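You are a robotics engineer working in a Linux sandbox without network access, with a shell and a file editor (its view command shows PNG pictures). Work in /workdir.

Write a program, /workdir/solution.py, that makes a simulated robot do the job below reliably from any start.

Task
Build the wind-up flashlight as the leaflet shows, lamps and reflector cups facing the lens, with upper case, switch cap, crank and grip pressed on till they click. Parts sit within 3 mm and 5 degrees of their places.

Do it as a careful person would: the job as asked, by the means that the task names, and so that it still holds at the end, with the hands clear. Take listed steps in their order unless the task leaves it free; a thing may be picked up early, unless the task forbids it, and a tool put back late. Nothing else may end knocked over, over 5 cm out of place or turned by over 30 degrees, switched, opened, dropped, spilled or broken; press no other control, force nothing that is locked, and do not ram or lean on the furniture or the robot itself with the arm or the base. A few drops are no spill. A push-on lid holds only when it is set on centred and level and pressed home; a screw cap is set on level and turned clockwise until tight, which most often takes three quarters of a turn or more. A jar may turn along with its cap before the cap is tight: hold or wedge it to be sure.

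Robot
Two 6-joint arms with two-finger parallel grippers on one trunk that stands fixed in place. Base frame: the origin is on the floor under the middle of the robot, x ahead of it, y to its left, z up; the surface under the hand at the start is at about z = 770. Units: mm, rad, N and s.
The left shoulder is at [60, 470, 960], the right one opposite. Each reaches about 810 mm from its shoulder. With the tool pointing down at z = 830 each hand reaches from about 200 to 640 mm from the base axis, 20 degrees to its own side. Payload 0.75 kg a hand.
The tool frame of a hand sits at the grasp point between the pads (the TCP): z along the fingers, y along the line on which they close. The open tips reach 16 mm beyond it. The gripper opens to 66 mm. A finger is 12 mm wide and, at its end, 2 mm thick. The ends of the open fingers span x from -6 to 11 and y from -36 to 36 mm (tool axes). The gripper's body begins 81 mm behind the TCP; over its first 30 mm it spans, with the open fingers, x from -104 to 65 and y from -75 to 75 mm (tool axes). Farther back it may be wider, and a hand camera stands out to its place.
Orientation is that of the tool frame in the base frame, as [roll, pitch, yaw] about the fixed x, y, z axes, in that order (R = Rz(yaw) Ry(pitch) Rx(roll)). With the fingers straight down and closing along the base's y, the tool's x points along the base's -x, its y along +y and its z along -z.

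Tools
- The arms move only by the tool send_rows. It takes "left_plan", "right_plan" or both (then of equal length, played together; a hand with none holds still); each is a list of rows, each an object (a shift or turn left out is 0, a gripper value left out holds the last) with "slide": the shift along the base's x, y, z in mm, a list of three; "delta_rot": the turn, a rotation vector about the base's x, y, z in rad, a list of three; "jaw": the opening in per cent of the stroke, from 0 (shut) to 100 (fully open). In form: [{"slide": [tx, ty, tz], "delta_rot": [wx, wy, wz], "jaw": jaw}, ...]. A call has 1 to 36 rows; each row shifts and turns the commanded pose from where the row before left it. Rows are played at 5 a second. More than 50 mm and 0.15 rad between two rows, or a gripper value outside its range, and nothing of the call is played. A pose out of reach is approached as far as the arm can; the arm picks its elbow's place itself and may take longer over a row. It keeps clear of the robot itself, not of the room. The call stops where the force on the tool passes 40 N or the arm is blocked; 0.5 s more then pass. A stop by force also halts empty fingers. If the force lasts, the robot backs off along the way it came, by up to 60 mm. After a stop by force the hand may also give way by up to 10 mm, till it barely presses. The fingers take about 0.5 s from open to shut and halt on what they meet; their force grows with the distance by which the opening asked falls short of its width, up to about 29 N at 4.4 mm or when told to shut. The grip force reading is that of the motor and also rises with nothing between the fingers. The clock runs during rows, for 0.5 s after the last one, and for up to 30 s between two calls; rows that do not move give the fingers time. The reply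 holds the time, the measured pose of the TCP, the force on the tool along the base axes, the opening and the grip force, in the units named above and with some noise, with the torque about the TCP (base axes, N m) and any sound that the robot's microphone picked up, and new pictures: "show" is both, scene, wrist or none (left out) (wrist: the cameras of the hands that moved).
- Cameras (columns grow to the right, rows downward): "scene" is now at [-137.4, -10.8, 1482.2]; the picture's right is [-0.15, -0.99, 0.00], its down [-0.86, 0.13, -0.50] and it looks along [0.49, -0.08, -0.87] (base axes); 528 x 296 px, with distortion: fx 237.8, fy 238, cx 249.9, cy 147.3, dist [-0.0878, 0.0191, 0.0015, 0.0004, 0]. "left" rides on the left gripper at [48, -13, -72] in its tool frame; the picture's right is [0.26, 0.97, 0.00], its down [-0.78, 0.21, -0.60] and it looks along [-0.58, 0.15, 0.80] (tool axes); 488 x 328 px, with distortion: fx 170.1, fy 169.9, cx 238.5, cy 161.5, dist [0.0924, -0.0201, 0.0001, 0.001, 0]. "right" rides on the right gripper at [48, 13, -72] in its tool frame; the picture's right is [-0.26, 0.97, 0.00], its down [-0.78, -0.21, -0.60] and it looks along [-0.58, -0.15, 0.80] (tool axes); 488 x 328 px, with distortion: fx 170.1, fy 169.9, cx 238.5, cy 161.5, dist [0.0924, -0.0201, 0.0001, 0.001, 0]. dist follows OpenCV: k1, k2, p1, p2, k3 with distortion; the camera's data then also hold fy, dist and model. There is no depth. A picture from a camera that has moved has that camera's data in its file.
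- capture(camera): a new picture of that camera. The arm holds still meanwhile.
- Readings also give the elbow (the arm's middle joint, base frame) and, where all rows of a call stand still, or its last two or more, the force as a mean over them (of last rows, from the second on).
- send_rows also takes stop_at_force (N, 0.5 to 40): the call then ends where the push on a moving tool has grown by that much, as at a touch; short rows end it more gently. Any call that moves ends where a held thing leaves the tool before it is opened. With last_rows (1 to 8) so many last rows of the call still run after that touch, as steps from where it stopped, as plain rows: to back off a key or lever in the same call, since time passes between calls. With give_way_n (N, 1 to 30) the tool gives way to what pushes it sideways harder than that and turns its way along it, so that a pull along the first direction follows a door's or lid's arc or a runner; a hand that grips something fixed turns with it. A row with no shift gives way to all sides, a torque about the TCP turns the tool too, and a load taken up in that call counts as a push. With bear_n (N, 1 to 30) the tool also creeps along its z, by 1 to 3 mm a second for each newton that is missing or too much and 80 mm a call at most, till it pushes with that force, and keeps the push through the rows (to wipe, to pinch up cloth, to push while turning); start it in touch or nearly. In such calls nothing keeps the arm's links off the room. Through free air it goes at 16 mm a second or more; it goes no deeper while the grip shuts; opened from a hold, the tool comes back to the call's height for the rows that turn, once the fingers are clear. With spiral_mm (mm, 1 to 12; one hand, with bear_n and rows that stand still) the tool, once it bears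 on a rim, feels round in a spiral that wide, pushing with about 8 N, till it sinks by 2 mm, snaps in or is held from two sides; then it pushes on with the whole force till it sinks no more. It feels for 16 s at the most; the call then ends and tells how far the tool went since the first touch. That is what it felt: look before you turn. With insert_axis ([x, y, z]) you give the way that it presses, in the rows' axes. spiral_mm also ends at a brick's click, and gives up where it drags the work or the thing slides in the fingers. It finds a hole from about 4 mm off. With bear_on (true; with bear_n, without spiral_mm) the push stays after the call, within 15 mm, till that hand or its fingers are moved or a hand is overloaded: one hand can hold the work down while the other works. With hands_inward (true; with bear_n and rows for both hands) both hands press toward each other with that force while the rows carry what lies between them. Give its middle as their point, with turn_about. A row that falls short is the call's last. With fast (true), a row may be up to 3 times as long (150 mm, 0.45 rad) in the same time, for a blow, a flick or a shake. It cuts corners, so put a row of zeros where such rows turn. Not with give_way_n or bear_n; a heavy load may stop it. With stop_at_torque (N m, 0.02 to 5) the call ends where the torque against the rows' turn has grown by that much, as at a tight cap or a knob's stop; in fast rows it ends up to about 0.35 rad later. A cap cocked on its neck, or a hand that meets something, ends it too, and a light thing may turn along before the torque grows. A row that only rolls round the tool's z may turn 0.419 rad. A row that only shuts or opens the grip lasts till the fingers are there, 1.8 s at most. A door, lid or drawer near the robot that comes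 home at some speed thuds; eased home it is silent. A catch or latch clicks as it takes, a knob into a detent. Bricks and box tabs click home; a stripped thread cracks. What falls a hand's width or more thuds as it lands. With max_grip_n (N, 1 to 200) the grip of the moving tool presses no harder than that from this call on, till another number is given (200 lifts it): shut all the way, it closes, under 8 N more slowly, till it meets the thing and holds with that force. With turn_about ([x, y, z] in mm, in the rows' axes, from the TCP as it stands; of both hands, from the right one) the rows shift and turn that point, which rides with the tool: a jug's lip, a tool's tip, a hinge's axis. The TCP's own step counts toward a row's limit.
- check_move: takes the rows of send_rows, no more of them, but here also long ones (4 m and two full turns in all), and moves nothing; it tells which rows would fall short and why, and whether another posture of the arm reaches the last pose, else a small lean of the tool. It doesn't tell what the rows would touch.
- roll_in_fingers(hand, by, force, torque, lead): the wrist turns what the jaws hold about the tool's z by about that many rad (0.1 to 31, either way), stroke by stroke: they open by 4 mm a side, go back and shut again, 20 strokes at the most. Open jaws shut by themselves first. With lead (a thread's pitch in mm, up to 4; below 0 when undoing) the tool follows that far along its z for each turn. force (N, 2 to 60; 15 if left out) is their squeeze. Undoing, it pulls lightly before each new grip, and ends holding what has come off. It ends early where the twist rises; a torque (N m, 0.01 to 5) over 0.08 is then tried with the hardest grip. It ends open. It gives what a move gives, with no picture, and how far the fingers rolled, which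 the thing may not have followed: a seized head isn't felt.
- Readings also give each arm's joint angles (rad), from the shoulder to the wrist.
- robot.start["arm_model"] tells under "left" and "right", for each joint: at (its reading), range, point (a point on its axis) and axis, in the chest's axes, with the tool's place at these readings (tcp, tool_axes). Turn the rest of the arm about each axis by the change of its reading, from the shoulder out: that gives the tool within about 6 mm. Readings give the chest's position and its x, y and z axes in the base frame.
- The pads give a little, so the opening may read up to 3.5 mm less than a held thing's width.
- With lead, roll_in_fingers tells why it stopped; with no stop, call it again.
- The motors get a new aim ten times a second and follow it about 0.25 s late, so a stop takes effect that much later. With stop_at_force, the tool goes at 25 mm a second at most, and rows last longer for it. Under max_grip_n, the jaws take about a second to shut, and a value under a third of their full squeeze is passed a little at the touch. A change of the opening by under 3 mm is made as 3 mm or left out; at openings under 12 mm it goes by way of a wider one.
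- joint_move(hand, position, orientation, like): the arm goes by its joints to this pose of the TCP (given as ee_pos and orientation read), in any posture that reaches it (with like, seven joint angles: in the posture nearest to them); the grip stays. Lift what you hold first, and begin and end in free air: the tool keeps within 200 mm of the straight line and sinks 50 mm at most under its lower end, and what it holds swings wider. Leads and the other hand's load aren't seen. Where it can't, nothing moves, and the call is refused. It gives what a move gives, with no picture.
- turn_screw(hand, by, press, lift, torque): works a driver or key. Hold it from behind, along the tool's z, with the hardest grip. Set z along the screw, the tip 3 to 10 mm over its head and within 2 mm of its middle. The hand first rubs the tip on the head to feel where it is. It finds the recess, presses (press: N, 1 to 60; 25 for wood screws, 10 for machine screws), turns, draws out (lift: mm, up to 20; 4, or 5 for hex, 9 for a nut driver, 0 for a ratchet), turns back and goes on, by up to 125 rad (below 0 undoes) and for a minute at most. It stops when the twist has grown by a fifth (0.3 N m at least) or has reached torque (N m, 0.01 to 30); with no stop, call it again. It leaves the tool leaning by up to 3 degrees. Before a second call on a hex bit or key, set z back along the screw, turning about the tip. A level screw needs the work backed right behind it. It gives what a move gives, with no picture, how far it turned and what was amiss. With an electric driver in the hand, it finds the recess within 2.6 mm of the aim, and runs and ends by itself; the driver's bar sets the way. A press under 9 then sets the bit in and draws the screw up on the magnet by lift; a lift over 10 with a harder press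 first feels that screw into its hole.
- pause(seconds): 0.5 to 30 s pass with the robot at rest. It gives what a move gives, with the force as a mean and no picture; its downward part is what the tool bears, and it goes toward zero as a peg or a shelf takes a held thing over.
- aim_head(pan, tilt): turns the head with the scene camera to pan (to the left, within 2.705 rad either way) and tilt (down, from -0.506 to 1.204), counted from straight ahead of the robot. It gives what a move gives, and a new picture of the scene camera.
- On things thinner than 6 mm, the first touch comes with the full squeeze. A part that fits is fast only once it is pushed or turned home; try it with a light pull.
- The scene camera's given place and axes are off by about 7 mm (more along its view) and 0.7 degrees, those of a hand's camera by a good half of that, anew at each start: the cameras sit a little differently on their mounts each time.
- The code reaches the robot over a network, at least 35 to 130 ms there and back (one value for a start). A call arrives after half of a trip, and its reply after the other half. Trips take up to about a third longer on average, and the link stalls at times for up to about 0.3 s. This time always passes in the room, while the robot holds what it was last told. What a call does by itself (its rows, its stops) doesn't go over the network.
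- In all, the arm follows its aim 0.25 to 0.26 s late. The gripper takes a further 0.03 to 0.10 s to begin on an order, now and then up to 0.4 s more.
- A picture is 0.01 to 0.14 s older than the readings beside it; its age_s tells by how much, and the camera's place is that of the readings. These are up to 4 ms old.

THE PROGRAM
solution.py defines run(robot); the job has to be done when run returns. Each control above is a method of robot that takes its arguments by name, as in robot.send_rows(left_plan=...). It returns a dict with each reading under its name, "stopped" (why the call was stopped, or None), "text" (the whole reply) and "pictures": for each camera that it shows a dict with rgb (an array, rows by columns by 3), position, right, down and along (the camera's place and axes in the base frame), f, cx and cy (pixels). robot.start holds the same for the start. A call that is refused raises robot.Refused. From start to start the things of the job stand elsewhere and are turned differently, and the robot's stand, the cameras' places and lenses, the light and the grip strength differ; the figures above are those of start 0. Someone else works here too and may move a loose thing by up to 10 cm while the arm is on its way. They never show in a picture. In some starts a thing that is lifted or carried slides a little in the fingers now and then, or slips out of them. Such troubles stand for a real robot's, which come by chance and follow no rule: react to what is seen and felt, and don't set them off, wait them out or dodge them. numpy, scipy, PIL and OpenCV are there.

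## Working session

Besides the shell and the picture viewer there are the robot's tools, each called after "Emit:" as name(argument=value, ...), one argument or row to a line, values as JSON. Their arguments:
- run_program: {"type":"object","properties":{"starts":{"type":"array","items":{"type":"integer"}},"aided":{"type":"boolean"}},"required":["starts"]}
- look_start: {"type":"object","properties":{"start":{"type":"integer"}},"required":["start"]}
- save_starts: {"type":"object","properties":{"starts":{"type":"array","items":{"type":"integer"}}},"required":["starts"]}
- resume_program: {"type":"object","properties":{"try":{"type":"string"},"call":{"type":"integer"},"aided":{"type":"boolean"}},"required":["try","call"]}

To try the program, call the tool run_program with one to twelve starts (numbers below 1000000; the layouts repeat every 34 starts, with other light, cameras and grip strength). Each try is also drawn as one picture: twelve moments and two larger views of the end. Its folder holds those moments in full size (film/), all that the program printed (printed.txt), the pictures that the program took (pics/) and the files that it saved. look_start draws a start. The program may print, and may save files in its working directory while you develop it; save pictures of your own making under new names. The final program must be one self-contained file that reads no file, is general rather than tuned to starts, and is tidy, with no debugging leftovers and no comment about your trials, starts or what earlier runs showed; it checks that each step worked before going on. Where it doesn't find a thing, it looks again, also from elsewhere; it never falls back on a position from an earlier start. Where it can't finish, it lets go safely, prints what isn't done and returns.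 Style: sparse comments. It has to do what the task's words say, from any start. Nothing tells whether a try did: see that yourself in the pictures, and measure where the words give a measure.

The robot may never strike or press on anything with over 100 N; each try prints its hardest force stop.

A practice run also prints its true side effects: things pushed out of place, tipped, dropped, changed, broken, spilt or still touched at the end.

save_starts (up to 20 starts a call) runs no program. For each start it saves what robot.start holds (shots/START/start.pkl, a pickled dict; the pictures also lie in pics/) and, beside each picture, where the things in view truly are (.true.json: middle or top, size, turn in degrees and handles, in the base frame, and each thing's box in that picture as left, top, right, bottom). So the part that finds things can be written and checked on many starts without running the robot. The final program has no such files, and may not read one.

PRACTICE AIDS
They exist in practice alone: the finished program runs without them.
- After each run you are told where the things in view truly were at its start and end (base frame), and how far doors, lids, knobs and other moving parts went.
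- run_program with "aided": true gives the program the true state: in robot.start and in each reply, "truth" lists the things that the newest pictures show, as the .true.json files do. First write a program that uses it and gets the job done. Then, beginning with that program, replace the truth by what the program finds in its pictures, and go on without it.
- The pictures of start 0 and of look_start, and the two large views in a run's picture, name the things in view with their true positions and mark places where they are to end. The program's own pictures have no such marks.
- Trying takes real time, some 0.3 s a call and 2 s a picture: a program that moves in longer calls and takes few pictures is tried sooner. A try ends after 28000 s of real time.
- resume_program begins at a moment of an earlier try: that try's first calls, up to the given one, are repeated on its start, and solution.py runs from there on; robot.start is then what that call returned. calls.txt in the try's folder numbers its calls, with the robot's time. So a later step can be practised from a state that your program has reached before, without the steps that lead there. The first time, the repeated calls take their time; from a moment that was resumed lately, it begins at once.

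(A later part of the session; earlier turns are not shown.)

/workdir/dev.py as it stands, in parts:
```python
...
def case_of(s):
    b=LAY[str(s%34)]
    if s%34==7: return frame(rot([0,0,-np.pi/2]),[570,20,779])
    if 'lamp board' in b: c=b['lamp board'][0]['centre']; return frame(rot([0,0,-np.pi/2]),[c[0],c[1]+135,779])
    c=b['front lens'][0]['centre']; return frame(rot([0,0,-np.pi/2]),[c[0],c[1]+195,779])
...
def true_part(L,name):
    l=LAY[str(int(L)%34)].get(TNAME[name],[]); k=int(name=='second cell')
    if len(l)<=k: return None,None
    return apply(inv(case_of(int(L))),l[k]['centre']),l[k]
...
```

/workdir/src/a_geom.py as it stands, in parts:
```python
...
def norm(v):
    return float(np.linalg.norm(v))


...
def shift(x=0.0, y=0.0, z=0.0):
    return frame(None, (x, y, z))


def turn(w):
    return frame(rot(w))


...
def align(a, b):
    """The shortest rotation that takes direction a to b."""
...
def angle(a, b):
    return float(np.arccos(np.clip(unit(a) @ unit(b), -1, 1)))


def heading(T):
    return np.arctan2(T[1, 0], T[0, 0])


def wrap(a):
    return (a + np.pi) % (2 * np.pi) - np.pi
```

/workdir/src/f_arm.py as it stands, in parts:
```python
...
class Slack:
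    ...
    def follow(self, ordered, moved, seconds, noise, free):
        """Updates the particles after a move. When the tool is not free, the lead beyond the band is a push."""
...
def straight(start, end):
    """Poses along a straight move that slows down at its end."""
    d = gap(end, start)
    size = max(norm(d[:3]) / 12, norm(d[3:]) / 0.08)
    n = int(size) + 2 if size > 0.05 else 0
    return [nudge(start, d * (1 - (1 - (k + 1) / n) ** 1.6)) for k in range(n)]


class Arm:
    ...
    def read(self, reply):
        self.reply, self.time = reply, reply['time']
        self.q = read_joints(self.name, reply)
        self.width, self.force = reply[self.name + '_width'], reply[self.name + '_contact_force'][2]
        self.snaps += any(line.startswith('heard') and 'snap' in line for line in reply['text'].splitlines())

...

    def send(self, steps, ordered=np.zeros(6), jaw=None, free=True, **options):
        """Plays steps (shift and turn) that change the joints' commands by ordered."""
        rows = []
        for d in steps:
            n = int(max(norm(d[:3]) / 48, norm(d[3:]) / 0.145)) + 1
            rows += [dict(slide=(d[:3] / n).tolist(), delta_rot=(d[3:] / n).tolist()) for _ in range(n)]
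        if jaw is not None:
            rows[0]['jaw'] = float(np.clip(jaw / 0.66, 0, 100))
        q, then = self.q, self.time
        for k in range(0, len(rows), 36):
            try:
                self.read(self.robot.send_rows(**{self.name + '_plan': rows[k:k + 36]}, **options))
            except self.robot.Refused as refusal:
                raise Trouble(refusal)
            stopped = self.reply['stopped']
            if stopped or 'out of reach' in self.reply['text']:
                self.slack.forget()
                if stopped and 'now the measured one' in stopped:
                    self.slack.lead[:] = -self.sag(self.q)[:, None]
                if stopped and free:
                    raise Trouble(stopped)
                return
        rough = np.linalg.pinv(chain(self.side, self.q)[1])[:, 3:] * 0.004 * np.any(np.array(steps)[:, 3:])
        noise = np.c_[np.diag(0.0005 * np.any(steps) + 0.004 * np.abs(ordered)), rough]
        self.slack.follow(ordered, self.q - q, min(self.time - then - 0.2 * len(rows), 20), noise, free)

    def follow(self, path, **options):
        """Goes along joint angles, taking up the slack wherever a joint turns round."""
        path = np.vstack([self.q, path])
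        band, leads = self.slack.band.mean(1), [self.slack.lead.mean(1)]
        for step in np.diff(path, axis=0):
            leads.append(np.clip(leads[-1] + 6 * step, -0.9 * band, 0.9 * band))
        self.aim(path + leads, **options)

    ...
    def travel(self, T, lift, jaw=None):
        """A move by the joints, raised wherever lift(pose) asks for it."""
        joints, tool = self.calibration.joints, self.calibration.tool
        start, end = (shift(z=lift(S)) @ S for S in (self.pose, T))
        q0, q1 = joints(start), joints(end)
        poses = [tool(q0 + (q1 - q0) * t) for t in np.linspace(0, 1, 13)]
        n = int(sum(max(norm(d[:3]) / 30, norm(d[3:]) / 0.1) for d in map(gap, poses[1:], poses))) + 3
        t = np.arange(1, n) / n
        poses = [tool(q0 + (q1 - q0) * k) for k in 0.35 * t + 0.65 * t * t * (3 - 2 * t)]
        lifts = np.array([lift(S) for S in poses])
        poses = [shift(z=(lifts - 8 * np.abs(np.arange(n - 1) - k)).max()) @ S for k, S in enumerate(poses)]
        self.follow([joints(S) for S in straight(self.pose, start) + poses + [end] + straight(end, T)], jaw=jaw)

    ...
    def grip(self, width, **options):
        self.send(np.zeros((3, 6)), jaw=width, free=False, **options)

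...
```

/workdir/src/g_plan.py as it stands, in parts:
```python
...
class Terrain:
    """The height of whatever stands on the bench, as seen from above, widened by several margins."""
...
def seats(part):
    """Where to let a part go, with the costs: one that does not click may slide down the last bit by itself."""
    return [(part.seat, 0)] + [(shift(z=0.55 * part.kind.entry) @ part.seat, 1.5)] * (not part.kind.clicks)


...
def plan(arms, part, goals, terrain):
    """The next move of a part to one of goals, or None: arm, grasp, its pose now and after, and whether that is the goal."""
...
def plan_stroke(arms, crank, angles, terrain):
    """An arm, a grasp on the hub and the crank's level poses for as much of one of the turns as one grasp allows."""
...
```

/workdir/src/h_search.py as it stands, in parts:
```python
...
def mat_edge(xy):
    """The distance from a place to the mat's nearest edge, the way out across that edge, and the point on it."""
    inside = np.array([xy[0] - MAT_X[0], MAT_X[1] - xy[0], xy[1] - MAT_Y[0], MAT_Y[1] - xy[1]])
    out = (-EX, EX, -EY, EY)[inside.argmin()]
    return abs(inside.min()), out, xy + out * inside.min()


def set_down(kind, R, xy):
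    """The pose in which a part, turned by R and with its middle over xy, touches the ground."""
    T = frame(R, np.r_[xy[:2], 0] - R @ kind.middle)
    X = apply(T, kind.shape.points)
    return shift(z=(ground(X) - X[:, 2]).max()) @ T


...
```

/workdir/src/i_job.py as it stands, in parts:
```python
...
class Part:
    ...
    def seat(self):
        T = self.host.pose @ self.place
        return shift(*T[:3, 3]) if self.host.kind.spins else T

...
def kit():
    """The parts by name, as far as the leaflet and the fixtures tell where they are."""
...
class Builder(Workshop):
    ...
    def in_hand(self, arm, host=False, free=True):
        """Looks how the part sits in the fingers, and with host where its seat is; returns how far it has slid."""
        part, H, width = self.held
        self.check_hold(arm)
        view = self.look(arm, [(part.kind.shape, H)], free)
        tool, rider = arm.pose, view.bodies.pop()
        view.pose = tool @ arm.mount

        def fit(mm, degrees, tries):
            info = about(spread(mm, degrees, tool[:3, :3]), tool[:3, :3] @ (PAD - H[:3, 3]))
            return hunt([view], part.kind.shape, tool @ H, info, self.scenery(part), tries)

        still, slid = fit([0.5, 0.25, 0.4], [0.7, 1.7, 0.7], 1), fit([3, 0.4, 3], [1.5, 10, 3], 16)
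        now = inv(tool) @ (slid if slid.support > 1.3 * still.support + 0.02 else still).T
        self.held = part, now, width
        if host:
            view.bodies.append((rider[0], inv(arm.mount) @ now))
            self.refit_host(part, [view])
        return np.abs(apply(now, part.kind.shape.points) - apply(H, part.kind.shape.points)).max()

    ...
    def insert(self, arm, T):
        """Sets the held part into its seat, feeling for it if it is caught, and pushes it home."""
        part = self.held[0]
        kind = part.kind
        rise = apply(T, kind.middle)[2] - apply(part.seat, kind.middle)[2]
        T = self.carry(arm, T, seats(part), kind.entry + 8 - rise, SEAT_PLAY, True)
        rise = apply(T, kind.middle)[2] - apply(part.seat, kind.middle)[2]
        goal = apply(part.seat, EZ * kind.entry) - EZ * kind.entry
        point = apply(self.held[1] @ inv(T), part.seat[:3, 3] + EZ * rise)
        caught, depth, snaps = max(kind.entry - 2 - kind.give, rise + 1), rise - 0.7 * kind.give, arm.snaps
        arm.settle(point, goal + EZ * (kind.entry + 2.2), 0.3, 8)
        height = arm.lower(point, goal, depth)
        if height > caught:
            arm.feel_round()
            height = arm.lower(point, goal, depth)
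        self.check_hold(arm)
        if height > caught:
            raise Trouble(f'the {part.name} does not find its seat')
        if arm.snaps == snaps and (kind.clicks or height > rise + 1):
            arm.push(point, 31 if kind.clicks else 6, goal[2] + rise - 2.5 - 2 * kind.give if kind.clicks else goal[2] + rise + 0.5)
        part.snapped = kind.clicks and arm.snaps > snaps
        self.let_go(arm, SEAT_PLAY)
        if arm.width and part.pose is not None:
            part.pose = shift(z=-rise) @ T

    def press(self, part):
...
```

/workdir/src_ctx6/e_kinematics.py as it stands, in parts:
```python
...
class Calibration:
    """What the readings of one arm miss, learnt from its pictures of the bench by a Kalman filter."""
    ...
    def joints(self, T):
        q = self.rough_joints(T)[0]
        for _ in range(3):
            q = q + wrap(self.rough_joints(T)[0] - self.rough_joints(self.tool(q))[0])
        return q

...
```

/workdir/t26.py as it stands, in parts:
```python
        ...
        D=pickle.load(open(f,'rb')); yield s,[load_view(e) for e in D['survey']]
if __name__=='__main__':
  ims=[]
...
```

```bash
cd /workdir; python - <<'EOF'
s=open('src/f_arm.py').read()
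s=s.replace('''    def send(self, steps, ordered=np.zeros(6), jaw=None, free=True, **options):
        """Plays steps (shift and turn) that change the joints' commands by ordered."""
        rows = []
        for d in steps:
            n = int(max(norm(d[:3]) / 48, norm(d[3:]) / 0.145)) + 1
            rows += [dict(slide=(d[:3] / n).tolist(), delta_rot=(d[3:] / n).tolist()) for _ in range(n)]
        if jaw is not None:
            rows[0]['jaw'] = float(np.clip(jaw / 0.66, 0, 100))
''','''    def send(self, steps, ordered=np.zeros(6), jaw=None, free=True, jaw_step=0, **options):
        """Plays steps (shift and turn) that change the joints' commands by ordered."""
        rows = []
        for k, d in enumerate(steps):
            n = int(max(norm(d[:3]) / 48, norm(d[3:]) / 0.145)) + 1
            rows += [dict(slide=(d[:3] / n).tolist(), delta_rot=(d[3:] / n).tolist()) for _ in range(n)]
            if k == jaw_step and jaw is not None:
                rows[-n]['jaw'] = float(np.clip(jaw / 0.66, 0, 100))
''')
s=s.replace('''        self.follow([joints(S) for S in straight(self.pose, start) + poses + [end] + straight(end, T)], jaw=jaw)''','''        up = straight(self.pose, start)
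        self.follow([joints(S) for S in up + poses + [end] + straight(end, T)], jaw=jaw, jaw_step=len(up))''')
open('src/f_arm.py','w').write(s)
s=open('src/i_job.py').read()
s=s.replace('''        if arm.width and part.pose is not None:
            part.pose = shift(z=-rise) @ T
''','''        part.pose = shift(z=-rise) @ T
''')
s=s.replace('''        part, H, width = self.held
        if part.pose is not None or arm.width < 0.7:''','''        part, H, width = self.held
        arm.grip(0)
        if part.pose is not None or arm.width < 0.7:''')
open('src/i_job.py','w').write(s)
s=open('rig.py').read()
s=s.replace("def send(self,steps,ordered=np.zeros(6),jaw=None,free=True,**o):\n    try: return _send(self,steps,ordered,jaw,free,**o)","def send(self,steps,*a,**o):\n    try: return _send(self,steps,*a,**o)")
open('rig.py','w').write(s)
EOF
cat > lint.py <<'EOF'
import sys,dis,builtins,types,re
src=open(sys.argv[1]).read(); code=compile(src,'x','exec'); g={}; exec(code,g); used=set()
def walk(c):
    for i in dis.get_instructions(c):
        if i.opname in('LOAD_GLOBAL','LOAD_NAME'):
            used.add(i.argval)
            if i.argval not in g and not hasattr(builtins,i.argval) and i.opname=='LOAD_GLOBAL': print('undefined',i.argval,'in',c.co_name)
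        if i.opname in('LOAD_ATTR','LOAD_METHOD'): used.add(i.argval)
    for k in c.co_consts:
        if isinstance(k,types.CodeType): walk(k)
walk(code)
print('unused',[k for k in g if k not in used and not k.startswith('__')],[k+'.'+m for k,v in g.items() if isinstance(v,type) and v.__module__=='builtins' for m in vars(v) if m not in used and not m.startswith('__')])
print('long',[n+1 for n,l in enumerate(src.split('\n')) if len(l)>135])
EOF
cat src/*.py > /tmp/all.py; python lint.py /tmp/all.py
cat > t20.py <<'EOF'
from dev import *
class FakeArm:
    def __init__(s,side,B): s.side=side; s.calibration=Calibration(side); s.calibration.room=inv(B); s.name='LR'[side>0]
def rough_pose(L,n,k):
    c,t=true_part(L,n)
    if c is None: return None
    yaw=(t['yaw']+90)*DEG; tilt=t['tilt']
    if tilt>160: up=k.ups[-1] if k is CRANK else -EZ
    elif tilt>70: up=k.ups[1]
    else: up=k.ups[0]
    R=rot(EZ*yaw)@align(up,EZ)
    if 10<tilt<70: R=rot(np.cross(EZ,mat_edge(c)[1])*tilt*DEG)@R
    return set_down(k,R,c)
if __name__=='__main__':
  for L in sys.argv[1].split(',') if sys.argv[1]!='all' else range(34):
    B=case_of(int(L)); arms=[FakeArm(-1,B),FakeArm(1,B)]; K=kit(); P=list(K.values())[1:]; out=[]; t0=time.time()
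    for p in P: p.pose=rough_pose(L,p.name,p.kind)
    for p in P:
        if p.pose is None or len(sys.argv)>2: p.pose=p.seat; continue
        ter=Terrain([(BENCH,I4)]+[(o.kind.shape,o.pose) for o in P if o is not p and o.pose is not None]); txt=[]
        for leg in range(4):
            m=plan(arms,p,seats(p),ter)
            if m is None: txt.append('FAIL'); break
            a,g,T0,T1,last=m; G=p.kind.grasps[g]; l0,l1=(angle((T@G)[:3,2],-EZ)/DEG for T in(T0,T1))
            txt.append('%s%.0f/%.0f'%(arms[a].name,l0,l1)+('w%.0f'%p.kind.widths[g] if len(set(p.kind.widths))>1 else '')+('^' if last and T1[2,3]-p.seat[2,3]>1 and T1[2,2]>0 else '')); p.pose=T1
            if last: break
        p.pose=p.seat; out.append(p.name.replace(' ','')[:4]+':'+'>'.join(txt))
    crank=K['crank']; ter=Terrain([(BENCH,I4)]+[(o.kind.shape,o.pose) for o in P[:-2]]); crank.pose=crank.seat@turn(EY*-7*DEG)
    for _ in range(6):
        left=wrap(np.pi-heading(crank.pose))
        if abs(left)<5*DEG: break
        try: k,g,path=plan_stroke(arms,crank,[left]+[left-2*np.pi*np.sign(left)]*int(abs(left)>2.6),ter)
        except Trouble: out.append('NOSTROKE'); break
        ls=[angle((T@CRANK.grasps[g])[:3,2],-EZ)/DEG for T in path]
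        out.append('%s:%.0f..%.0f l%.0f'%(arms[k].name,heading(path[0])/DEG,heading(path[-1])/DEG,max(ls))); crank.pose=path[-1]@turn(EY*-7*DEG)
    print(L,' '.join(out),'%.0fs'%(time.time()-t0),flush=True)
EOF
export OMP_NUM_THREADS=1; python t20.py 0,29; python t20.py all strokes
```

```text
unused ['run'] []
long [448, 618, 1036, 1891, 2005]
0 dyna:L0/0w24 firs:L8/8 seco:L0/0 smal:L0/0w12 midd:L9/8w12 driv:L0/0w9 lamp:R15/15w3 refl:R0/0w48>R45/45w48 lens:R8/8w3^ uppe:L0/0 swit:R15/15 cran:R37/54w4>R13/23w18 grip:R23/67 L:0..180 l0 5s
29 dyna:L15/15w9 firs:L30/30 seco:L30/30 smal:L15/15w12 midd:L10/23w12 driv:L30/30w9 lamp:R53/53w3^ refl:L52/53w48^ lens:R45/45w3^ uppe:L22/23 swit:L30/30 cran:L45/46w4>L39/30w18 grip:R30/60 L:0..90 l38 R:90..135 l53 R:135..180 l53 3s
0 L:0..180 l0 0s
1 L:0..90 l23 R:90..180 l23 0s
2 L:0..90 l38 R:90..180 l38 0s
3 L:0..90 l8 L:90..180 l0 0s
4 L:0..90 l15 R:90..180 l15 0s
5 R:0..180 l0 0s
6 R:0..180 l0 0s
7 R:0..-60 l45 R:-60..-100 l45 L:-100..-140 l45 L:-140..-180 l45 0s
8 R:0..-60 l45 R:-60..-100 l45 L:-100..-140 l45 L:-140..-180 l45 0s
9 L:0..180 l0 0s
10 R:0..-90 l30 L:-90..-135 l45 L:-135..180 l45 0s
11 R:0..-90 l15 R:-90..-135 l15 R:-135..180 l15 0s
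12 R:0..-90 l30 R:-90..-135 l38 R:-135..-158 l60 R:-158..-180 l38 0s
13 L:0..90 l8 L:90..180 l0 0s
14 R:0..-90 l30 L:-90..-135 l45 L:-135..180 l45 0s
15 L:0..90 l23 R:90..135 l45 R:135..180 l38 0s
16 R:0..-90 l15 R:-90..-135 l15 R:-135..180 l15 0s
17 L:0..90 l8 L:90..180 l0 0s
18 R:0..-90 l15 R:-90..-135 l15 R:-135..180 l15 0s
19 L:0..90 l8 L:90..180 l0 0s
20 R:0..180 l0 0s
21 R:0..-180 l0 0s
22 R:0..-90 l15 R:-90..-135 l15 R:-135..180 l15 0s
23 L:0..90 l15 R:90..180 l15 0s
24 L:0..90 l15 R:90..180 l15 0s
25 R:0..180 l0 0s
26 R:0..180 l0 0s
27 R:0..180 l0 0s
28 R:0..-90 l30 L:-90..-135 l45 L:-135..180 l45 0s
29 L:0..90 l38 R:90..135 l53 R:135..180 l53 0s
30 L:0..180 l0 0s
31 L:0..180 l0 0s
32 R:0..-90 l30 L:-90..-135 l45 L:-135..180 l45 0s
33 L:0..180 l0 0s
```

Emit:
run_program(
  starts=[0,2,7,9,12,15,29,30],
  aided=true,
)

```text
start 0: the program ran to its end; ended at 2841 s after 1354 calls; force stops 0; side effects: none; picture: runs/032_start0/film.png
truly, at the start (base frame, mm): dynamo middle [303.0, 185.0, 791.0], turned 111.0 degrees; storage cell middle [359.0, 199.0, 789.0], turned 135.0 degrees; storage cell middle [383.0, 251.0, 789.0], turned -106.0 degrees; small gear middle [444.0, 388.0, 779.0], turned -43.0 degrees; middle gear middle [345.0, 366.0, 781.0], turned 5.0 degrees; drive gear middle [274.0, 279.0, 792.0], turned -115.0 degrees; lamp board middle [420.0, -65.0, 794.0], turned -90.0 degrees; triple reflector middle [496.0, -178.0, 776.0], turned 14.0 degrees; front lens middle [420.0, -125.0, 794.0], turned -90.0 degrees; upper case middle [310.0, 70.0, 792.0], turned -90.0 degrees; switch cap middle [267.0, -205.0, 783.0], turned -155.0 degrees; winding crank middle [259.0, -77.0, 786.0], turned 79.0 degrees; crank grip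 middle [323.0, -48.0, 786.0], turned 54.0 degrees; dead battery middle [298.0, 480.0, 798.0], turned 147.0 degrees; new white battery middle [262.0, 480.0, 798.0], turned 147.0 degrees; flashlight leaflet middle [602.0, 180.0, 903.0], turned -91.0 degrees
truly, at the end (base frame, mm): dynamo middle [422.0, 126.0, 795.0], turned 84.0 degrees; small gear middle [423.0, 106.0, 805.0], turned -73.0 degrees; middle gear middle [423.0, 82.0, 808.0], turned 33.0 degrees; drive gear middle [423.0, 56.0, 818.0], turned -123.0 degrees; lamp board middle [422.0, 24.0, 798.0], turned -90.0 degrees; triple reflector middle [427.0, 5.0, 801.0], turned -12.0 degrees; front lens middle [428.0, -21.0, 784.0], turned 90.0 degrees; upper case middle [356.0, 255.0, 792.0], turned -30.0 degrees; winding crank middle [295.0, -151.0, 786.0], turned 54.0 degrees; crank grip middle [344.0, -27.0, 786.0], turned -29.0 degrees; dead battery middle [298.0, 480.0, 798.0], turned 147.0 degrees; new white battery middle [262.0, 480.0, 798.0], turned 147.0 degrees; dead battery middle [298.0, 525.0, 798.0], turned 147.0 degrees; new white battery middle [262.0, 525.0, 798.0], turned 147.0 degrees; battery stand middle [280.0, 525.0, 781.0], turned -90.0 degrees; dead battery middle [298.0, 570.0, 798.0], turned 147.0 degrees
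truly, parts that move: test key slides from 0 (shut) to 2 (open) mm: -0 at the start, -0 to -0 on the way, -0 at the end
reflector: the fingers are blocked
reflector: the fingers are blocked
lens: the fingers are blocked
lens: stopped in row 6 (right hand): the held thing left the tool; the commanded pose is now the mea
lens: the fingers are blocked
Stopped: the lens does not go into its place. Not mounted: lens, upper case, switch cap, crank, grip
dyna:53 firs:46 seco:44 smal:48 midd:53 driv:57 lamp:59 refl:140 calls 1354 real 2675 cpu 288

start 2: the program ran to its end; ended at 2723 s after 1321 calls; force stops 0; side effects: none; picture: runs/032_start2/film.png
truly, at the start (base frame, mm): dynamo middle [405.0, 206.0, 791.0], turned -2.0 degrees; storage cell middle [409.0, 117.0, 789.0], turned 98.0 degrees; storage cell middle [527.0, 206.0, 789.0], turned 62.0 degrees; small gear middle [504.0, 345.0, 779.0], turned -23.0 degrees; drive gear middle [406.0, 253.0, 792.0], turned 8.0 degrees; lamp board middle [520.0, -115.0, 794.0], turned -90.0 degrees; triple reflector middle [593.0, -151.0, 776.0], turned 72.0 degrees; front lens middle [520.0, -175.0, 794.0], turned -90.0 degrees; upper case middle [410.0, 20.0, 792.0], turned -90.0 degrees; switch cap middle [465.0, 25.0, 783.0], turned 158.0 degrees; winding crank middle [428.0, -273.0, 782.0], turned 55.0 degrees; crank grip middle [469.0, -67.0, 786.0], turned -16.0 degrees; assembly board middle [460.0, 20.0, 779.0], turned -90.0 degrees; dead battery middle [398.0, 430.0, 798.0], turned 147.0 degrees; new white battery middle [362.0, 430.0, 798.0], turned 147.0 degrees; lower case middle [520.0, 20.0, 796.0], turned -90.0 degrees
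truly, at the end (base frame, mm): dynamo middle [519.0, 72.0, 795.0], turned 18.0 degrees; storage cell middle [535.0, -14.0, 793.0], turned 149.0 degrees; small gear middle [520.0, 52.0, 805.0], turned -63.0 degrees; middle gear middle [519.0, 28.0, 808.0], turned 113.0 degrees; drive gear middle [519.0, 2.0, 818.0], turned 166.0 degrees; lamp board middle [521.0, -30.0, 798.0], turned -90.0 degrees; triple reflector middle [593.0, -151.0, 776.0], turned 72.0 degrees; front lens middle [521.0, -176.0, 795.0], turned -90.0 degrees; upper case middle [410.0, 20.0, 792.0], turned -90.0 degrees; switch cap middle [465.0, 25.0, 783.0], turned 158.0 degrees; winding crank middle [428.0, -273.0, 782.0], turned 55.0 degrees; crank grip middle [449.0, -165.0, 786.0], turned 121.0 degrees; battery stand middle [380.0, 475.0, 781.0], turned -90.0 degrees; test battery box middle [642.0, -330.0, 791.0], turned -95.0 degrees; rechargeable battery box middle [675.0, -466.0, 791.0], turned -104.0 degrees; untested alkaline battery middle [650.0, -295.0, 779.0], turned -3.0 degrees
truly, parts that move: test key slides from 0 (shut) to 2 (open) mm: -0 at the start, -0 to -0 on the way, -0 at the end
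middle gear: the fingers are blocked
reflector: the fingers are blocked
Stopped: the reflector does not go into its place. Not mounted: reflector, lens, upper case, switch cap, crank, grip
dyna:50 firs:51 seco:45 smal:47 midd:71 driv:56 lamp:63 calls 1321 real 2474 cpu 323

start 7: the program ran to its end; ended at 2641 s after 1250 calls; force stops 0; side effects: none; picture: runs/032_start7/film.png
truly, at the start (base frame, mm): dynamo middle [406.0, 177.0, 791.0], turned 98.0 degrees; storage cell middle [572.0, 334.0, 780.0], turned 137.0 degrees; small gear middle [536.0, 208.0, 788.0], turned -78.0 degrees; middle gear middle [463.0, 129.0, 786.0], turned 22.0 degrees; drive gear middle [502.0, 283.0, 792.0], turned 77.0 degrees; triple reflector middle [644.0, -250.0, 776.0], turned -27.0 degrees; upper case middle [460.0, 20.0, 792.0], turned -90.0 degrees; winding crank middle [435.0, -87.0, 786.0], turned 14.0 degrees; crank grip middle [408.0, -27.0, 786.0], turned -6.0 degrees; new white battery middle [412.0, 430.0, 798.0], turned 147.0 degrees; dead battery middle [448.0, 430.0, 798.0], turned 147.0 degrees; new white battery middle [412.0, 475.0, 798.0], turned 147.0 degrees; dead battery middle [448.0, 475.0, 798.0], turned 147.0 degrees; assembly board middle [510.0, 20.0, 779.0], turned -90.0 degrees; battery stand middle [430.0, 475.0, 781.0], turned -90.0 degrees; lower case middle [570.0, 20.0, 796.0], turned -90.0 degrees
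truly, at the end (base frame, mm): upper case middle [568.0, 19.0, 812.0], turned -90.0 degrees; switch cap middle [568.0, -33.0, 824.0], turned 35.0 degrees; winding crank middle [543.0, 14.0, 830.0], turned -28.0 degrees; crank grip middle [518.0, 28.0, 838.0], turned -59.0 degrees; new white battery middle [412.0, 475.0, 798.0], turned 147.0 degrees; new white battery middle [412.0, 520.0, 798.0], turned 147.0 degrees; battery stand middle [430.0, 475.0, 781.0], turned -90.0 degrees; test battery box middle [692.0, -330.0, 791.0], turned -95.0 degrees
truly, parts that move: test key slides from 0 (shut) to 2 (open) mm: -0 at the start, -0 to -0 on the way, -0 at the end
second cell: the hand does not get there
second cell: the hand does not get there
middle gear: the middle gear does not find its seat
lamp board: the lamp board is no longer there
reflector: the fingers are blocked
crank: the crank is no longer there
crank: the crank is no longer there
crank: the crank does not find its seat
crank: the crank does not find its seat
crank: there is no room to turn the crank
crank: there is no room to turn the crank
crank: there is no room to turn the crank
crank: there is no room to turn the crank
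crank: there is no room to turn the crank
crank: there is no room to turn the crank
crank: there is no room to turn the crank
Stopped: the crank does not rest on the switch cap. Not mounted: nothing
dyna:53 firs:52 seco:86 smal:53 midd:113 driv:57 lamp:73 refl:78 lens:59 uppe:69 swit:61 cran:298 grip:69 calls 1250 real 2813 cpu 223

start 9: the program ran to its end; ended at 3146 s after 1376 calls; force stops 0; side effects: none; picture: runs/032_start9/film.png
truly, at the start (base frame, mm): dynamo middle [394.0, 331.0, 791.0], turned -176.0 degrees; storage cell middle [418.0, 224.0, 789.0], turned 126.0 degrees; storage cell middle [421.0, 436.0, 780.0], turned -12.0 degrees; small gear middle [443.0, 290.0, 788.0], turned -165.0 degrees; middle gear middle [529.0, 356.0, 783.0], turned -71.0 degrees; drive gear middle [527.0, 276.0, 790.0], turned 101.0 degrees; lamp board middle [470.0, -15.0, 794.0], turned -90.0 degrees; triple reflector middle [414.0, -121.0, 794.0], turned 106.0 degrees; front lens middle [470.0, -75.0, 794.0], turned -90.0 degrees; upper case middle [360.0, 120.0, 792.0], turned -90.0 degrees; switch cap middle [419.0, -181.0, 774.0], turned 63.0 degrees; winding crank middle [333.0, -169.0, 782.0], turned -160.0 degrees; crank grip middle [531.0, 94.0, 777.0], turned -174.0 degrees; dead battery middle [348.0, 530.0, 798.0], turned 147.0 degrees; new white battery middle [312.0, 530.0, 798.0], turned 147.0 degrees; dead battery middle [348.0, 575.0, 798.0], turned 147.0 degrees
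truly, at the end (base frame, mm): dynamo middle [476.0, 172.0, 798.0], turned -51.0 degrees; storage cell middle [485.0, 80.0, 793.0], turned 42.0 degrees; small gear middle [452.0, 149.0, 801.0], turned 112.0 degrees; middle gear middle [471.0, 122.0, 808.0], turned 11.0 degrees; drive gear middle [470.0, 96.0, 818.0], turned 91.0 degrees; lamp board middle [470.0, 64.0, 798.0], turned -90.0 degrees; triple reflector middle [470.0, 54.0, 798.0], turned -90.0 degrees; front lens middle [470.0, 43.0, 798.0], turned -90.0 degrees; upper case middle [398.0, 302.0, 792.0], turned -30.0 degrees; switch cap middle [419.0, -181.0, 774.0], turned 63.0 degrees; winding crank middle [333.0, -173.0, 782.0], turned -165.0 degrees; crank grip middle [531.0, 94.0, 777.0], turned -174.0 degrees; battery stand middle [330.0, 575.0, 781.0], turned -90.0 degrees; dead battery middle [348.0, 620.0, 798.0], turned 147.0 degrees; sponge middle [615.0, -480.0, 786.0]; rechargeable battery box middle [625.0, -366.0, 791.0], turned -104.0 degrees
truly, parts that move: test key slides from 0 (shut) to 2 (open) mm: -0 at the start, -0 to -0 on the way, -0 at the end
lens: the fingers are blocked
dynamo: the dynamo does not find its seat
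dynamo: the hand does not get there
dynamo: the dynamo does not find its seat
dynamo: the dynamo does not find its seat
dynamo: the dynamo does not find its seat
dynamo: the dynamo does not find its seat
Stopped: the dynamo was not found. Not mounted: dynamo, upper case, switch cap, crank, grip
dyna:59 firs:46 seco:46 smal:53 midd:50 driv:49 lamp:56 refl:63 lens:69 calls 1376 real 3071 cpu 230

start 12: the program ran to its end; ended at 2476 s after 1285 calls; force stops 0; side effects: none; picture: runs/032_start12/film.png
truly, at the start (base frame, mm): dynamo middle [483.0, -39.0, 791.0], turned -178.0 degrees; storage cell middle [419.0, -10.0, 789.0], turned -50.0 degrees; storage cell middle [589.0, 198.0, 789.0], turned -2.0 degrees; small gear middle [549.0, 248.0, 779.0], turned 150.0 degrees; middle gear middle [411.0, 181.0, 786.0], turned 155.0 degrees; drive gear middle [554.0, 61.0, 792.0], turned -135.0 degrees; lamp board middle [570.0, -215.0, 794.0], turned -90.0 degrees; triple reflector middle [634.0, -51.0, 785.0], turned 10.0 degrees; front lens middle [570.0, -275.0, 794.0], turned -90.0 degrees; upper case middle [451.0, -145.0, 792.0], turned -48.0 degrees; switch cap middle [617.0, -371.0, 774.0], turned 172.0 degrees; winding crank middle [644.0, -232.0, 779.0], turned -88.0 degrees; crank grip middle [469.0, -280.0, 786.0], turned -24.0 degrees; assembly board middle [510.0, -80.0, 779.0], turned -90.0 degrees; lower case middle [570.0, -80.0, 796.0], turned -90.0 degrees; new white battery middle [412.0, 330.0, 798.0], turned 147.0 degrees
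truly, at the end (base frame, mm): drive gear middle [570.0, -100.0, 820.0], turned 47.0 degrees; upper case middle [568.0, -81.0, 812.0], turned -90.0 degrees; winding crank middle [585.0, -122.0, 830.0], turned 123.0 degrees; crank grip middle [601.0, -146.0, 837.0], turned 127.0 degrees; battery stand middle [430.0, 375.0, 781.0], turned -90.0 degrees; test battery box middle [692.0, -430.0, 791.0], turned -95.0 degrees
truly, parts that move: test key slides from 0 (shut) to 2 (open) mm: -0 at the start, -0 to -0 on the way, -0 at the end
first cell: the fingers are blocked
middle gear: the middle gear does not find its seat
lamp board: there is no room to press the lamp board
reflector: the fingers are blocked
reflector: the fingers are blocked
crank: there is no room to turn the crank
crank: there is no room to turn the crank
crank: the fingers are blocked
crank: the fingers are blocked
crank: there is no room to turn the crank
Stopped: the crank does not rest on the switch cap. Not mounted: nothing
dyna:47 firs:114 seco:54 smal:52 midd:149 driv:97 lamp:125 refl:129 lens:57 uppe:71 swit:60 cran:59 grip:63 calls 1285 real 2474 cpu 184

start 15: the program ran to its end; ended at 2163 s after 820 calls; force stops 0; side effects: none; picture: runs/032_start15/film.png
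truly, at the start (base frame, mm): dynamo middle [536.0, -33.0, 791.0], turned -9.0 degrees; storage cell middle [482.0, 180.0, 789.0], turned 124.0 degrees; storage cell middle [475.0, 334.0, 789.0], turned 100.0 degrees; small gear middle [548.0, 308.0, 788.0], turned -137.0 degrees; middle gear middle [587.0, 145.0, 781.0], turned -99.0 degrees; drive gear middle [403.0, 349.0, 792.0], turned 165.0 degrees; lamp board middle [520.0, -65.0, 794.0], turned -90.0 degrees; triple reflector middle [404.0, 15.0, 794.0], turned -81.0 degrees; front lens middle [520.0, -125.0, 794.0], turned -90.0 degrees; upper case middle [390.0, 130.0, 792.0], turned -104.0 degrees; switch cap middle [436.0, -20.0, 783.0], turned 66.0 degrees; winding crank middle [497.0, -180.0, 786.0], turned -114.0 degrees; crank grip middle [353.0, -200.0, 786.0], turned -178.0 degrees; assembly board middle [460.0, 70.0, 779.0], turned -90.0 degrees; lower case middle [520.0, 70.0, 796.0], turned -90.0 degrees; new white battery middle [362.0, 480.0, 798.0], turned 147.0 degrees
truly, at the end (base frame, mm): small gear middle [521.0, 125.0, 805.0], turned -147.0 degrees; middle gear middle [522.0, 101.0, 808.0], turned -113.0 degrees; drive gear middle [522.0, 75.0, 818.0], turned 81.0 degrees; lamp board middle [521.0, 43.0, 798.0], turned -89.0 degrees; triple reflector middle [521.0, 32.0, 798.0], turned -89.0 degrees; front lens middle [523.0, 7.0, 791.0], turned -89.0 degrees; upper case middle [391.0, 151.0, 792.0], turned -103.0 degrees; winding crank middle [503.0, -157.0, 786.0], turned -113.0 degrees; crank grip middle [359.0, -179.0, 786.0], turned 95.0 degrees; new white battery middle [362.0, 525.0, 798.0], turned 147.0 degrees; battery stand middle [380.0, 525.0, 781.0], turned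 -90.0 degrees; new white battery middle [362.0, 570.0, 798.0], turned 147.0 degrees; dead battery middle [398.0, 570.0, 798.0], turned 147.0 degrees; sponge middle [665.0, -530.0, 786.0]; rechargeable battery box middle [675.0, -416.0, 791.0], turned -104.0 degrees; rechargeable battery middle [676.0, -440.0, 779.0], turned 168.0 degrees
truly, parts that move: test key slides from 0 (shut) to 2 (open) mm: -0 at the start, -0 to -0 on the way, -0 at the end
lamp board: the fingers are blocked
lens: the fingers are blocked
Stopped: the lens was not found. Not mounted: lens, upper case, switch cap, crank, grip
dyna:53 firs:49 seco:42 smal:55 midd:49 driv:52 lamp:80 refl:69 calls 820 real 1942 cpu 319

start 29: the program ran to its end; ended at 2031 s after 788 calls; force stops 0; side effects: cell test was pushed out of place; spare box was pushed out of place; cell test was pushed out of place; cell test was pushed out of place; picture: runs/032_start29/film.png
truly, at the start (base frame, mm): dynamo middle [603.0, 191.0, 791.0], turned 179.0 degrees; storage cell middle [421.0, 243.0, 789.0], turned -86.0 degrees; storage cell middle [564.0, 237.0, 789.0], turned -7.0 degrees; small gear middle [571.0, 365.0, 779.0], turned -108.0 degrees; middle gear middle [454.0, 353.0, 785.0], turned 39.0 degrees; drive gear middle [490.0, 278.0, 792.0], turned 58.0 degrees; lamp board middle [570.0, -65.0, 794.0], turned -90.0 degrees; triple reflector middle [420.0, -67.0, 794.0], turned -3.0 degrees; front lens middle [570.0, -125.0, 794.0], turned -90.0 degrees; upper case middle [439.0, 118.0, 792.0], turned 78.0 degrees; switch cap middle [450.0, -16.0, 783.0], turned -143.0 degrees; winding crank middle [502.0, -125.0, 786.0], turned -125.0 degrees; crank grip middle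 [538.0, -195.0, 786.0], turned -7.0 degrees; assembly board middle [510.0, 70.0, 779.0], turned -90.0 degrees; new white battery middle [412.0, 480.0, 798.0], turned 147.0 degrees; dead battery middle [448.0, 480.0, 798.0], turned 147.0 degrees
truly, at the end (base frame, mm): dynamo middle [573.0, 127.0, 795.0], turned 169.0 degrees; storage cell middle [559.0, 40.0, 793.0], turned -23.0 degrees; middle gear middle [574.0, 82.0, 808.0], turned -98.0 degrees; drive gear middle [574.0, 56.0, 818.0], turned -80.0 degrees; triple reflector middle [425.0, -64.0, 794.0], turned -2.0 degrees; upper case middle [442.0, 122.0, 792.0], turned 79.0 degrees; switch cap middle [454.0, -12.0, 783.0], turned -142.0 degrees; winding crank middle [507.0, -120.0, 786.0], turned -125.0 degrees; battery stand middle [430.0, 525.0, 781.0], turned -90.0 degrees; test battery box middle [516.0, -250.0, 791.0], turned 10.0 degrees
truly, parts that move: test key slides from 0 (shut) to 2 (open) mm: -0 at the start, -0 to -0 on the way, -0 at the end; grey torch zoom head slides from 0 (shut) to 14 (open) mm: 0 at the start, 0 to 0 on the way, 0 at the end
dynamo: the fingers are blocked
small gear: the small gear does not find its seat
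small gear: the hand does not get there
lamp board: the lamp board is no longer there
lamp board: the hand does not get there
Stopped: the lamp board was not found. Not mounted: lamp board, reflector, lens, upper case, switch cap, crank, grip
dyna:69 firs:51 seco:55 smal:141 midd:49 driv:58 calls 788 real 1871 cpu 223

start 30: the program ran to its end; ended at 1792 s after 729 calls; force stops 0; side effects: none; picture: runs/032_start30/film.png
truly, at the start (base frame, mm): dynamo middle [252.0, 97.0, 791.0], turned -37.0 degrees; storage cell middle [293.0, 175.0, 789.0], turned 163.0 degrees; storage cell middle [379.0, 242.0, 789.0], turned 160.0 degrees; small gear middle [446.0, 249.0, 788.0], turned 78.0 degrees; middle gear middle [367.0, 194.0, 786.0], turned 139.0 degrees; drive gear middle [467.0, 359.0, 789.0], turned -141.0 degrees; lamp board middle [420.0, -65.0, 794.0], turned -90.0 degrees; triple reflector middle [264.0, -103.0, 794.0], turned -116.0 degrees; front lens middle [420.0, -125.0, 794.0], turned -90.0 degrees; upper case middle [310.0, 70.0, 792.0], turned -90.0 degrees; switch cap middle [444.0, -152.0, 783.0], turned 161.0 degrees; winding crank middle [495.0, -110.0, 777.0], turned -122.0 degrees; crank grip middle [374.0, -60.0, 786.0], turned -14.0 degrees; assembly board middle [360.0, 70.0, 779.0], turned -90.0 degrees; lower case middle [420.0, 70.0, 796.0], turned -90.0 degrees; flat battery box middle [558.0, -135.0, 791.0], turned -81.0 degrees
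truly, at the end (base frame, mm): dynamo middle [423.0, 133.0, 795.0], turned -8.0 degrees; storage cell middle [440.0, 47.0, 793.0], turned -168.0 degrees; small gear middle [424.0, 113.0, 805.0], turned 69.0 degrees; middle gear middle [424.0, 89.0, 808.0], turned 128.0 degrees; drive gear middle [424.0, 63.0, 818.0], turned 92.0 degrees; lamp board middle [424.0, 31.0, 798.0], turned -89.0 degrees; triple reflector middle [424.0, 21.0, 798.0], turned -89.0 degrees; front lens middle [426.0, -115.0, 794.0], turned -89.0 degrees; upper case middle [314.0, 79.0, 792.0], turned -89.0 degrees; switch cap middle [451.0, -142.0, 783.0], turned 162.0 degrees; winding crank middle [497.0, -110.0, 777.0], turned -120.0 degrees; crank grip middle [380.0, -49.0, 786.0], turned 55.0 degrees; battery stand middle [280.0, 525.0, 781.0], turned -90.0 degrees; rechargeable battery middle [562.0, -449.0, 779.0], turned -14.0 degrees; rechargeable battery box middle [575.0, -416.0, 791.0], turned -104.0 degrees; rechargeable battery middle [576.0, -440.0, 779.0], turned 168.0 degrees
truly, parts that move: test key slides from 0 (shut) to 2 (open) mm: -0 at the start, -0 to -0 on the way, -0 at the end
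dynamo: the fingers are blocked
drive gear: the hand does not get there
drive gear: the fingers are blocked
Stopped: the reflector was not found. Not mounted: reflector, lens, upper case, switch cap, crank, grip
dyna:80 firs:49 seco:54 smal:45 midd:55 driv:80 lamp:54 calls 729 real 1557 cpu 245
```

```bash
cd /workdir; L=runs/032_start0/log.txt; wc -l runs/032_*/log.txt; grep -n "====" $L | cut -c1-170; awk '/BUILD dynamo/,/DONE dynamo/' $L | cut -c1-190 | grep -v place_view
```

```text
   2689 runs/032_start0/log.txt
   2504 runs/032_start12/log.txt
   1705 runs/032_start15/log.txt
   2708 runs/032_start2/log.txt
   1601 runs/032_start29/log.txt
   1539 runs/032_start30/log.txt
   2450 runs/032_start7/log.txt
   2746 runs/032_start9/log.txt
  17942 total
132:  41 ==== BUILD dynamo robot time 106 real 222 cpu 48 MB 339
234:  94 ==== DONE dynamo@-51.8,0.1,15.7 t1 TRUE -51.0,0.0,16.0 t0 y85.0 mis 0.2,0.1,0.5
236:  94 ==== BUILD first cell robot time 227 real 309 cpu 53 MB 339
333: 140 ==== DONE first cell@34.3,14.8,13.8 t2 TRUE 35.0,14.0,14.0 t0 y-79.0 mis 0.1,-0.5,2.0
335: 140 ==== BUILD second cell robot time 325 real 404 cpu 57 MB 339
426: 184 ==== DONE second cell@34.5,-15.8,13.7 t0 TRUE 35.0,-16.0,14.0 t0 y161.0 mis 0.6,-0.5,0.3
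428: 184 ==== BUILD small gear robot time 412 real 470 cpu 62 MB 339
524: 232 ==== DONE small gear@-31.6,0.2,26.8 t0 TRUE -31.0,0.0,26.0 t0 y-76.0 mis 0.5,0.3,0.4
526: 232 ==== BUILD middle gear robot time 499 real 541 cpu 66 MB 339
626: 285 ==== DONE middle gear@-7.9,-0.4,29.0 t0 TRUE -7.0,0.0,29.0 t0 y32.0 mis 0.3,-0.0,0.3
628: 285 ==== BUILD drive gear robot time 587 real 610 cpu 72 MB 339
732: 342 ==== DONE drive gear@17.9,-0.1,39.7 t0 TRUE 18.0,-1.0,39.0 t0 y-125.0 mis 0.4,0.4,0.3
734: 342 ==== BUILD lamp board robot time 680 real 691 cpu 78 MB 339
842: 401 ==== DONE lamp board@50.7,0.1,19.7 t1 TRUE 51.0,0.0,19.0 t0 y-90.0 mis 0.4,0.5,0.7
844: 401 ==== BUILD reflector robot time 787 real 779 cpu 84 MB 339
1116: 541 ==== DONE reflector@61.0,0.4,19.7 t1 TRUE 61.0,0.0,19.0 t0 y-90.0 mis 0.1,0.4,0.7
1118: 541 ==== BUILD lens robot time 1071 real 1026 cpu 107 MB 339
  41 ==== BUILD dynamo robot time 106 real 222 cpu 48 MB 339
  41 > seek dynamo@-115.4,-117.4,12.0 t0
  41  > inspect dynamo@-115.4,-117.4,12.0 t0 -115.4,-117.4,12.0
  41   > close_views -115.4,-117.4,12.0
  42      . r travel 16 pad 513.9,-126.1,205.2 w65.9 F4,0,1  
  43      . l travel 15 pad -139.4,-131.4,42.1 w65.9 F-2,2,1  
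  44      . l shot 1 pad -139.3,-131.4,42.2 w65.9 F-2,2,1  
  45      . l travel 20 pad -107.7,-122.3,51.2 w65.9 F-3,5,1  
  46      . l shot 1 pad -107.6,-122.2,51.3 w65.9 F-3,4,0  
  47      . l travel 26 pad -131.2,-108.3,51.8 w65.9 F0,0,2  
  48      . l shot 1 pad -131.3,-108.2,51.5 w65.9 F-1,-0,2  
  48     ~ locate dynamo sup 0.37/0.21 n312 at -115.0,-116.7,12.1 t1 
  48     ~ inspect dynamo sup 0.37/0.21 n315 d 0.4,0.7,-0.0,1.5,-0.1,-0.0 at -115.0,-116.6,12.0 t1.8  TRUE -115.0,-117.0,12.0 t0 y111.0
  48  < inspect True dynamo@-115.0,-116.6,12.2 t2 TRUE -115.0,-117.0,12.0 t0 y111.0
  48 < seek - dynamo@-115.0,-116.6,12.2 t2 TRUE -115.0,-117.0,12.0 t0 y111.0
  48 > move dynamo@-115.0,-116.6,12.2 t2 -
  48  > grasp left dynamo@-115.0,-116.6,12.2 t2 T(0.4,0.0,23.0 l0) 24.00
  50     . l travel 37 pad -112.8,-117.1,38.1 w30.1 F0,-0,1  
  51     . l shot 1 pad -112.9,-117.2,38.0 w30.1 F1,0,1  
  51     ~ grasp dynamo sup 0.43/0.21 n121 d -0.0,-0.5,-0.0,0.1,0.0,0.0 at -115.0,-117.1,12.1 t2.0  TRUE -115.0,-117.0,12.0 t0 y111.0
  52     . l line 2 pad -117.2,-119.3,24.5 w30.1 F-2,2,0  
  53     . l shot 1 pad -117.2,-119.2,24.2 w30.1 F-2,2,2  
  53     ~ grasp dynamo sup 0.31/0.21 n120 d -0.0,-0.0,-0.0,0.0,-0.0,-0.0 at -115.0,-117.1,12.1 t2.0  TRUE -115.0,-117.0,12.0 t0 y111.0
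  54     . l settle 2 pad -116.6,-118.3,19.1 w30.1 F-3,4,1  
  55     . l settle 1 pad -115.2,-117.2,19.6 w30.1 F-4,4,1  
  55   > lower 0.5,0.0,16.0 -115.0,-116.9,7.1 0.80
  56      . l lower 1 pad -115.0,-117.0,17.5 w30.1 F-3,3,2  
  57      . l lower 1 pad -114.6,-116.6,16.2 w30.1 F-3,2,2  
  58      . l lower 2 pad -114.5,-116.4,16.2 w30.1 F2,-3,-1  
  59      . l lower 2 pad -114.1,-116.3,15.2 w30.1 F-3,3,2  
  60      . l lower 2 pad -115.4,-117.2,13.4 w30.1 F2,-4,-0  
  61      . l lower 2 pad -115.5,-117.5,10.9 w30.1 F-3,4,2  
  62      . l lower 1 pad -115.4,-117.0,8.8 w30.1 F-2,3,2  
  63      . l lower 1 pad -115.1,-116.8,7.3 w30.1 F-2,3,2  
  63   < lower 0.21 F2
  64     . l grip 3 pad -114.3,-116.2,7.4 w22.6 F-3,2,2  
  65    . l rise 2 pad -113.5,-115.6,9.8 w22.6 F-2,2,-1  
  66    . l rise 2 pad -114.6,-116.2,13.0 w22.6 F1,-2,-5  
  67    . l rise 2 pad -114.4,-116.1,19.1 w22.6 F2,-2,-3  
  67  > insert left T(-52.0,0.0,3.5 l0)
  67   > carry left T(-52.0,0.0,3.5 l0) . 13.10 2.50 True
  68      . l travel 14 pad -52.6,-0.1,37.2 w22.6 F0,-1,1  
  68    > in_hand left True
  69       . l shot 1 pad -52.6,-0.2,36.8 w22.6 F1,-1,2  
  69       ~ in_hand dynamo sup 0.17/0.21 n113 d -0.1,-0.1,-0.0,0.2,-0.2,0.0 at -52.5,0.0,42.2 t0.5  TRUE -52.0,0.0,42.0 t2 y84.0
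  69       ~ in_hand dynamo sup 0.18/0.21 n110 d -0.2,-0.2,0.0,1.3,-1.5,0.0 at -52.6,-0.0,42.3 t2.2  TRUE -52.0,0.0,42.0 t2 y84.0
  69       ~ refit_host lower case sup 0.44/0.15 n422 d -0.1,0.0,0.0,-0.1,0.0,0.0 at -0.1,0.0,16.6 t0.1 
  69    < in_hand 0.17 
  70      . l line 3 pad -51.9,0.7,23.0 w22.6 F-2,2,3  
  70    > in_hand left True
  71       . l shot 1 pad -51.9,0.7,22.9 w22.6 F-2,2,1  
  71       ~ in_hand dynamo sup 0.17/0.21 n111 d -0.1,-0.1,-0.0,0.1,-0.2,-0.0 at -52.0,0.5,27.7 t0.5  TRUE -52.0,1.0,27.0 t2 y84.0
  71       ~ in_hand dynamo sup 0.20/0.21 n109 d -0.0,-0.0,-0.4,0.2,-0.4,-0.0 at -51.9,0.5,27.4 t0.7  TRUE -52.0,1.0,27.0 t2 y84.0
  71       ~ refit_host lower case sup 0.38/0.15 n416 d -0.1,0.0,0.0,-0.1,0.0,0.1 at -0.1,0.1,16.6 t0.1 
  71    < in_hand 0.15 
  71   < carry T(-52.1,-0.0,3.6 l0) 
  72     . l settle 2 pad -51.8,0.5,18.3 w22.6 F-4,2,1  
  73     . l settle 2 pad -52.0,0.3,18.3 w22.6 F-2,2,-1  
  73   > lower 0.5,-0.0,23.3 -52.1,-0.0,3.6 0.00
  74      . l lower 2 pad -53.1,-0.8,15.4 w22.6 F6,-6,2  
  75      . l lower 2 pad -51.9,0.2,14.1 w22.4 F-4,3,3  
  76      . l lower 1 pad -52.1,-0.3,12.8 w22.4 F-1,2,3  
  77      . l lower 1 pad -52.0,-0.2,12.7 w22.4 F-4,4,5  
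  78      . l lower 1 pad -51.9,-0.3,12.7 w22.4 F-4,5,5  
  78   < lower 1.82 F5
  78   > push 0.5,-0.0,23.3 6.00 4.13
  79      . l push 5 pad -51.8,-0.1,12.7 w22.4 F-4,4,4  
  80      . l push 5 pad -51.4,0.6,12.7 w22.4 F-1,0,6  
  81      . l push 5 pad -51.1,0.9,12.4 w22.4 F1,-0,7  
  82      . l push 5 pad -51.1,1.0,12.3 w22.4 F-5,4,2  
  82   > let_go left 2.50
  83      . l grip 3 pad -51.3,0.6,10.6 w27.4 F-4,4,1  
  84      . l lead_to 5 pad -51.7,0.2,10.5 w27.4 F-2,2,0  
  85      . l rise 2 pad -52.1,-0.5,13.2 w27.4 F-3,3,-1  
  86      . l rise 2 pad -52.4,-0.8,16.6 w27.4 F-2,2,-2  
  87      . l rise 2 pad -52.1,-0.6,20.6 w27.4 F-2,0,-3  
  88      . l rise 2 pad -51.0,0.6,27.3 w27.4 F-1,-0,-4  
  88 < move True 
  88 > seek dynamo@-52.1,-0.0,15.6 t0
  88  > close_views -52.1,-0.0,15.6
  89     . l travel 10 pad -92.2,-24.8,37.8 w65.9 F-1,0,1  
  90     . l shot 1 pad -92.3,-25.3,36.7 w65.9 F-2,1,1  
  91     . l travel 20 pad -44.9,-7.5,49.2 w65.9 F-4,4,1  
  92     . l shot 1 pad -44.8,-7.4,49.2 w65.9 F-3,4,1  
  93     . l travel 35 pad -84.7,36.3,30.9 w65.9 F1,-0,1  
  94     . l shot 1 pad -84.6,36.2,30.1 w65.9 F-0,1,1  
  94  > track dynamo@-52.1,-0.0,15.6 t0 .
  94     ~ refit_host lower case sup 0.35/0.15 n1893 d 0.2,-0.0,0.0,0.1,-0.0,-0.2 at 0.0,0.0,16.6 t0.0 
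  94     ~ track dynamo sup 0.28/0.21 n236 d 0.3,0.1,0.1,-0.2,0.4,-0.0 at -51.8,0.1,15.7 t0.5  TRUE -51.0,0.0,16.0 t0 y85.0
  94     ~ track dynamo sup 0.28/0.21 n236 d 0.4,0.2,0.0,-0.9,1.5,0.0 at -51.7,0.1,15.7 t1.9  TRUE -51.0,0.0,16.0 t0 y85.0
  94  < track True dynamo@-51.8,0.1,15.7 t1 TRUE -51.0,0.0,16.0 t0 y85.0 mis 0.2,0.1,0.5
  94 < seek - dynamo@-51.8,0.1,15.7 t1 TRUE -51.0,0.0,16.0 t0 y85.0 mis 0.2,0.1,0.5
  94 ==== DONE dynamo@-51.8,0.1,15.7 t1 TRUE -51.0,0.0,16.0 t0 y85.0 mis 0.2,0.1,0.5
```

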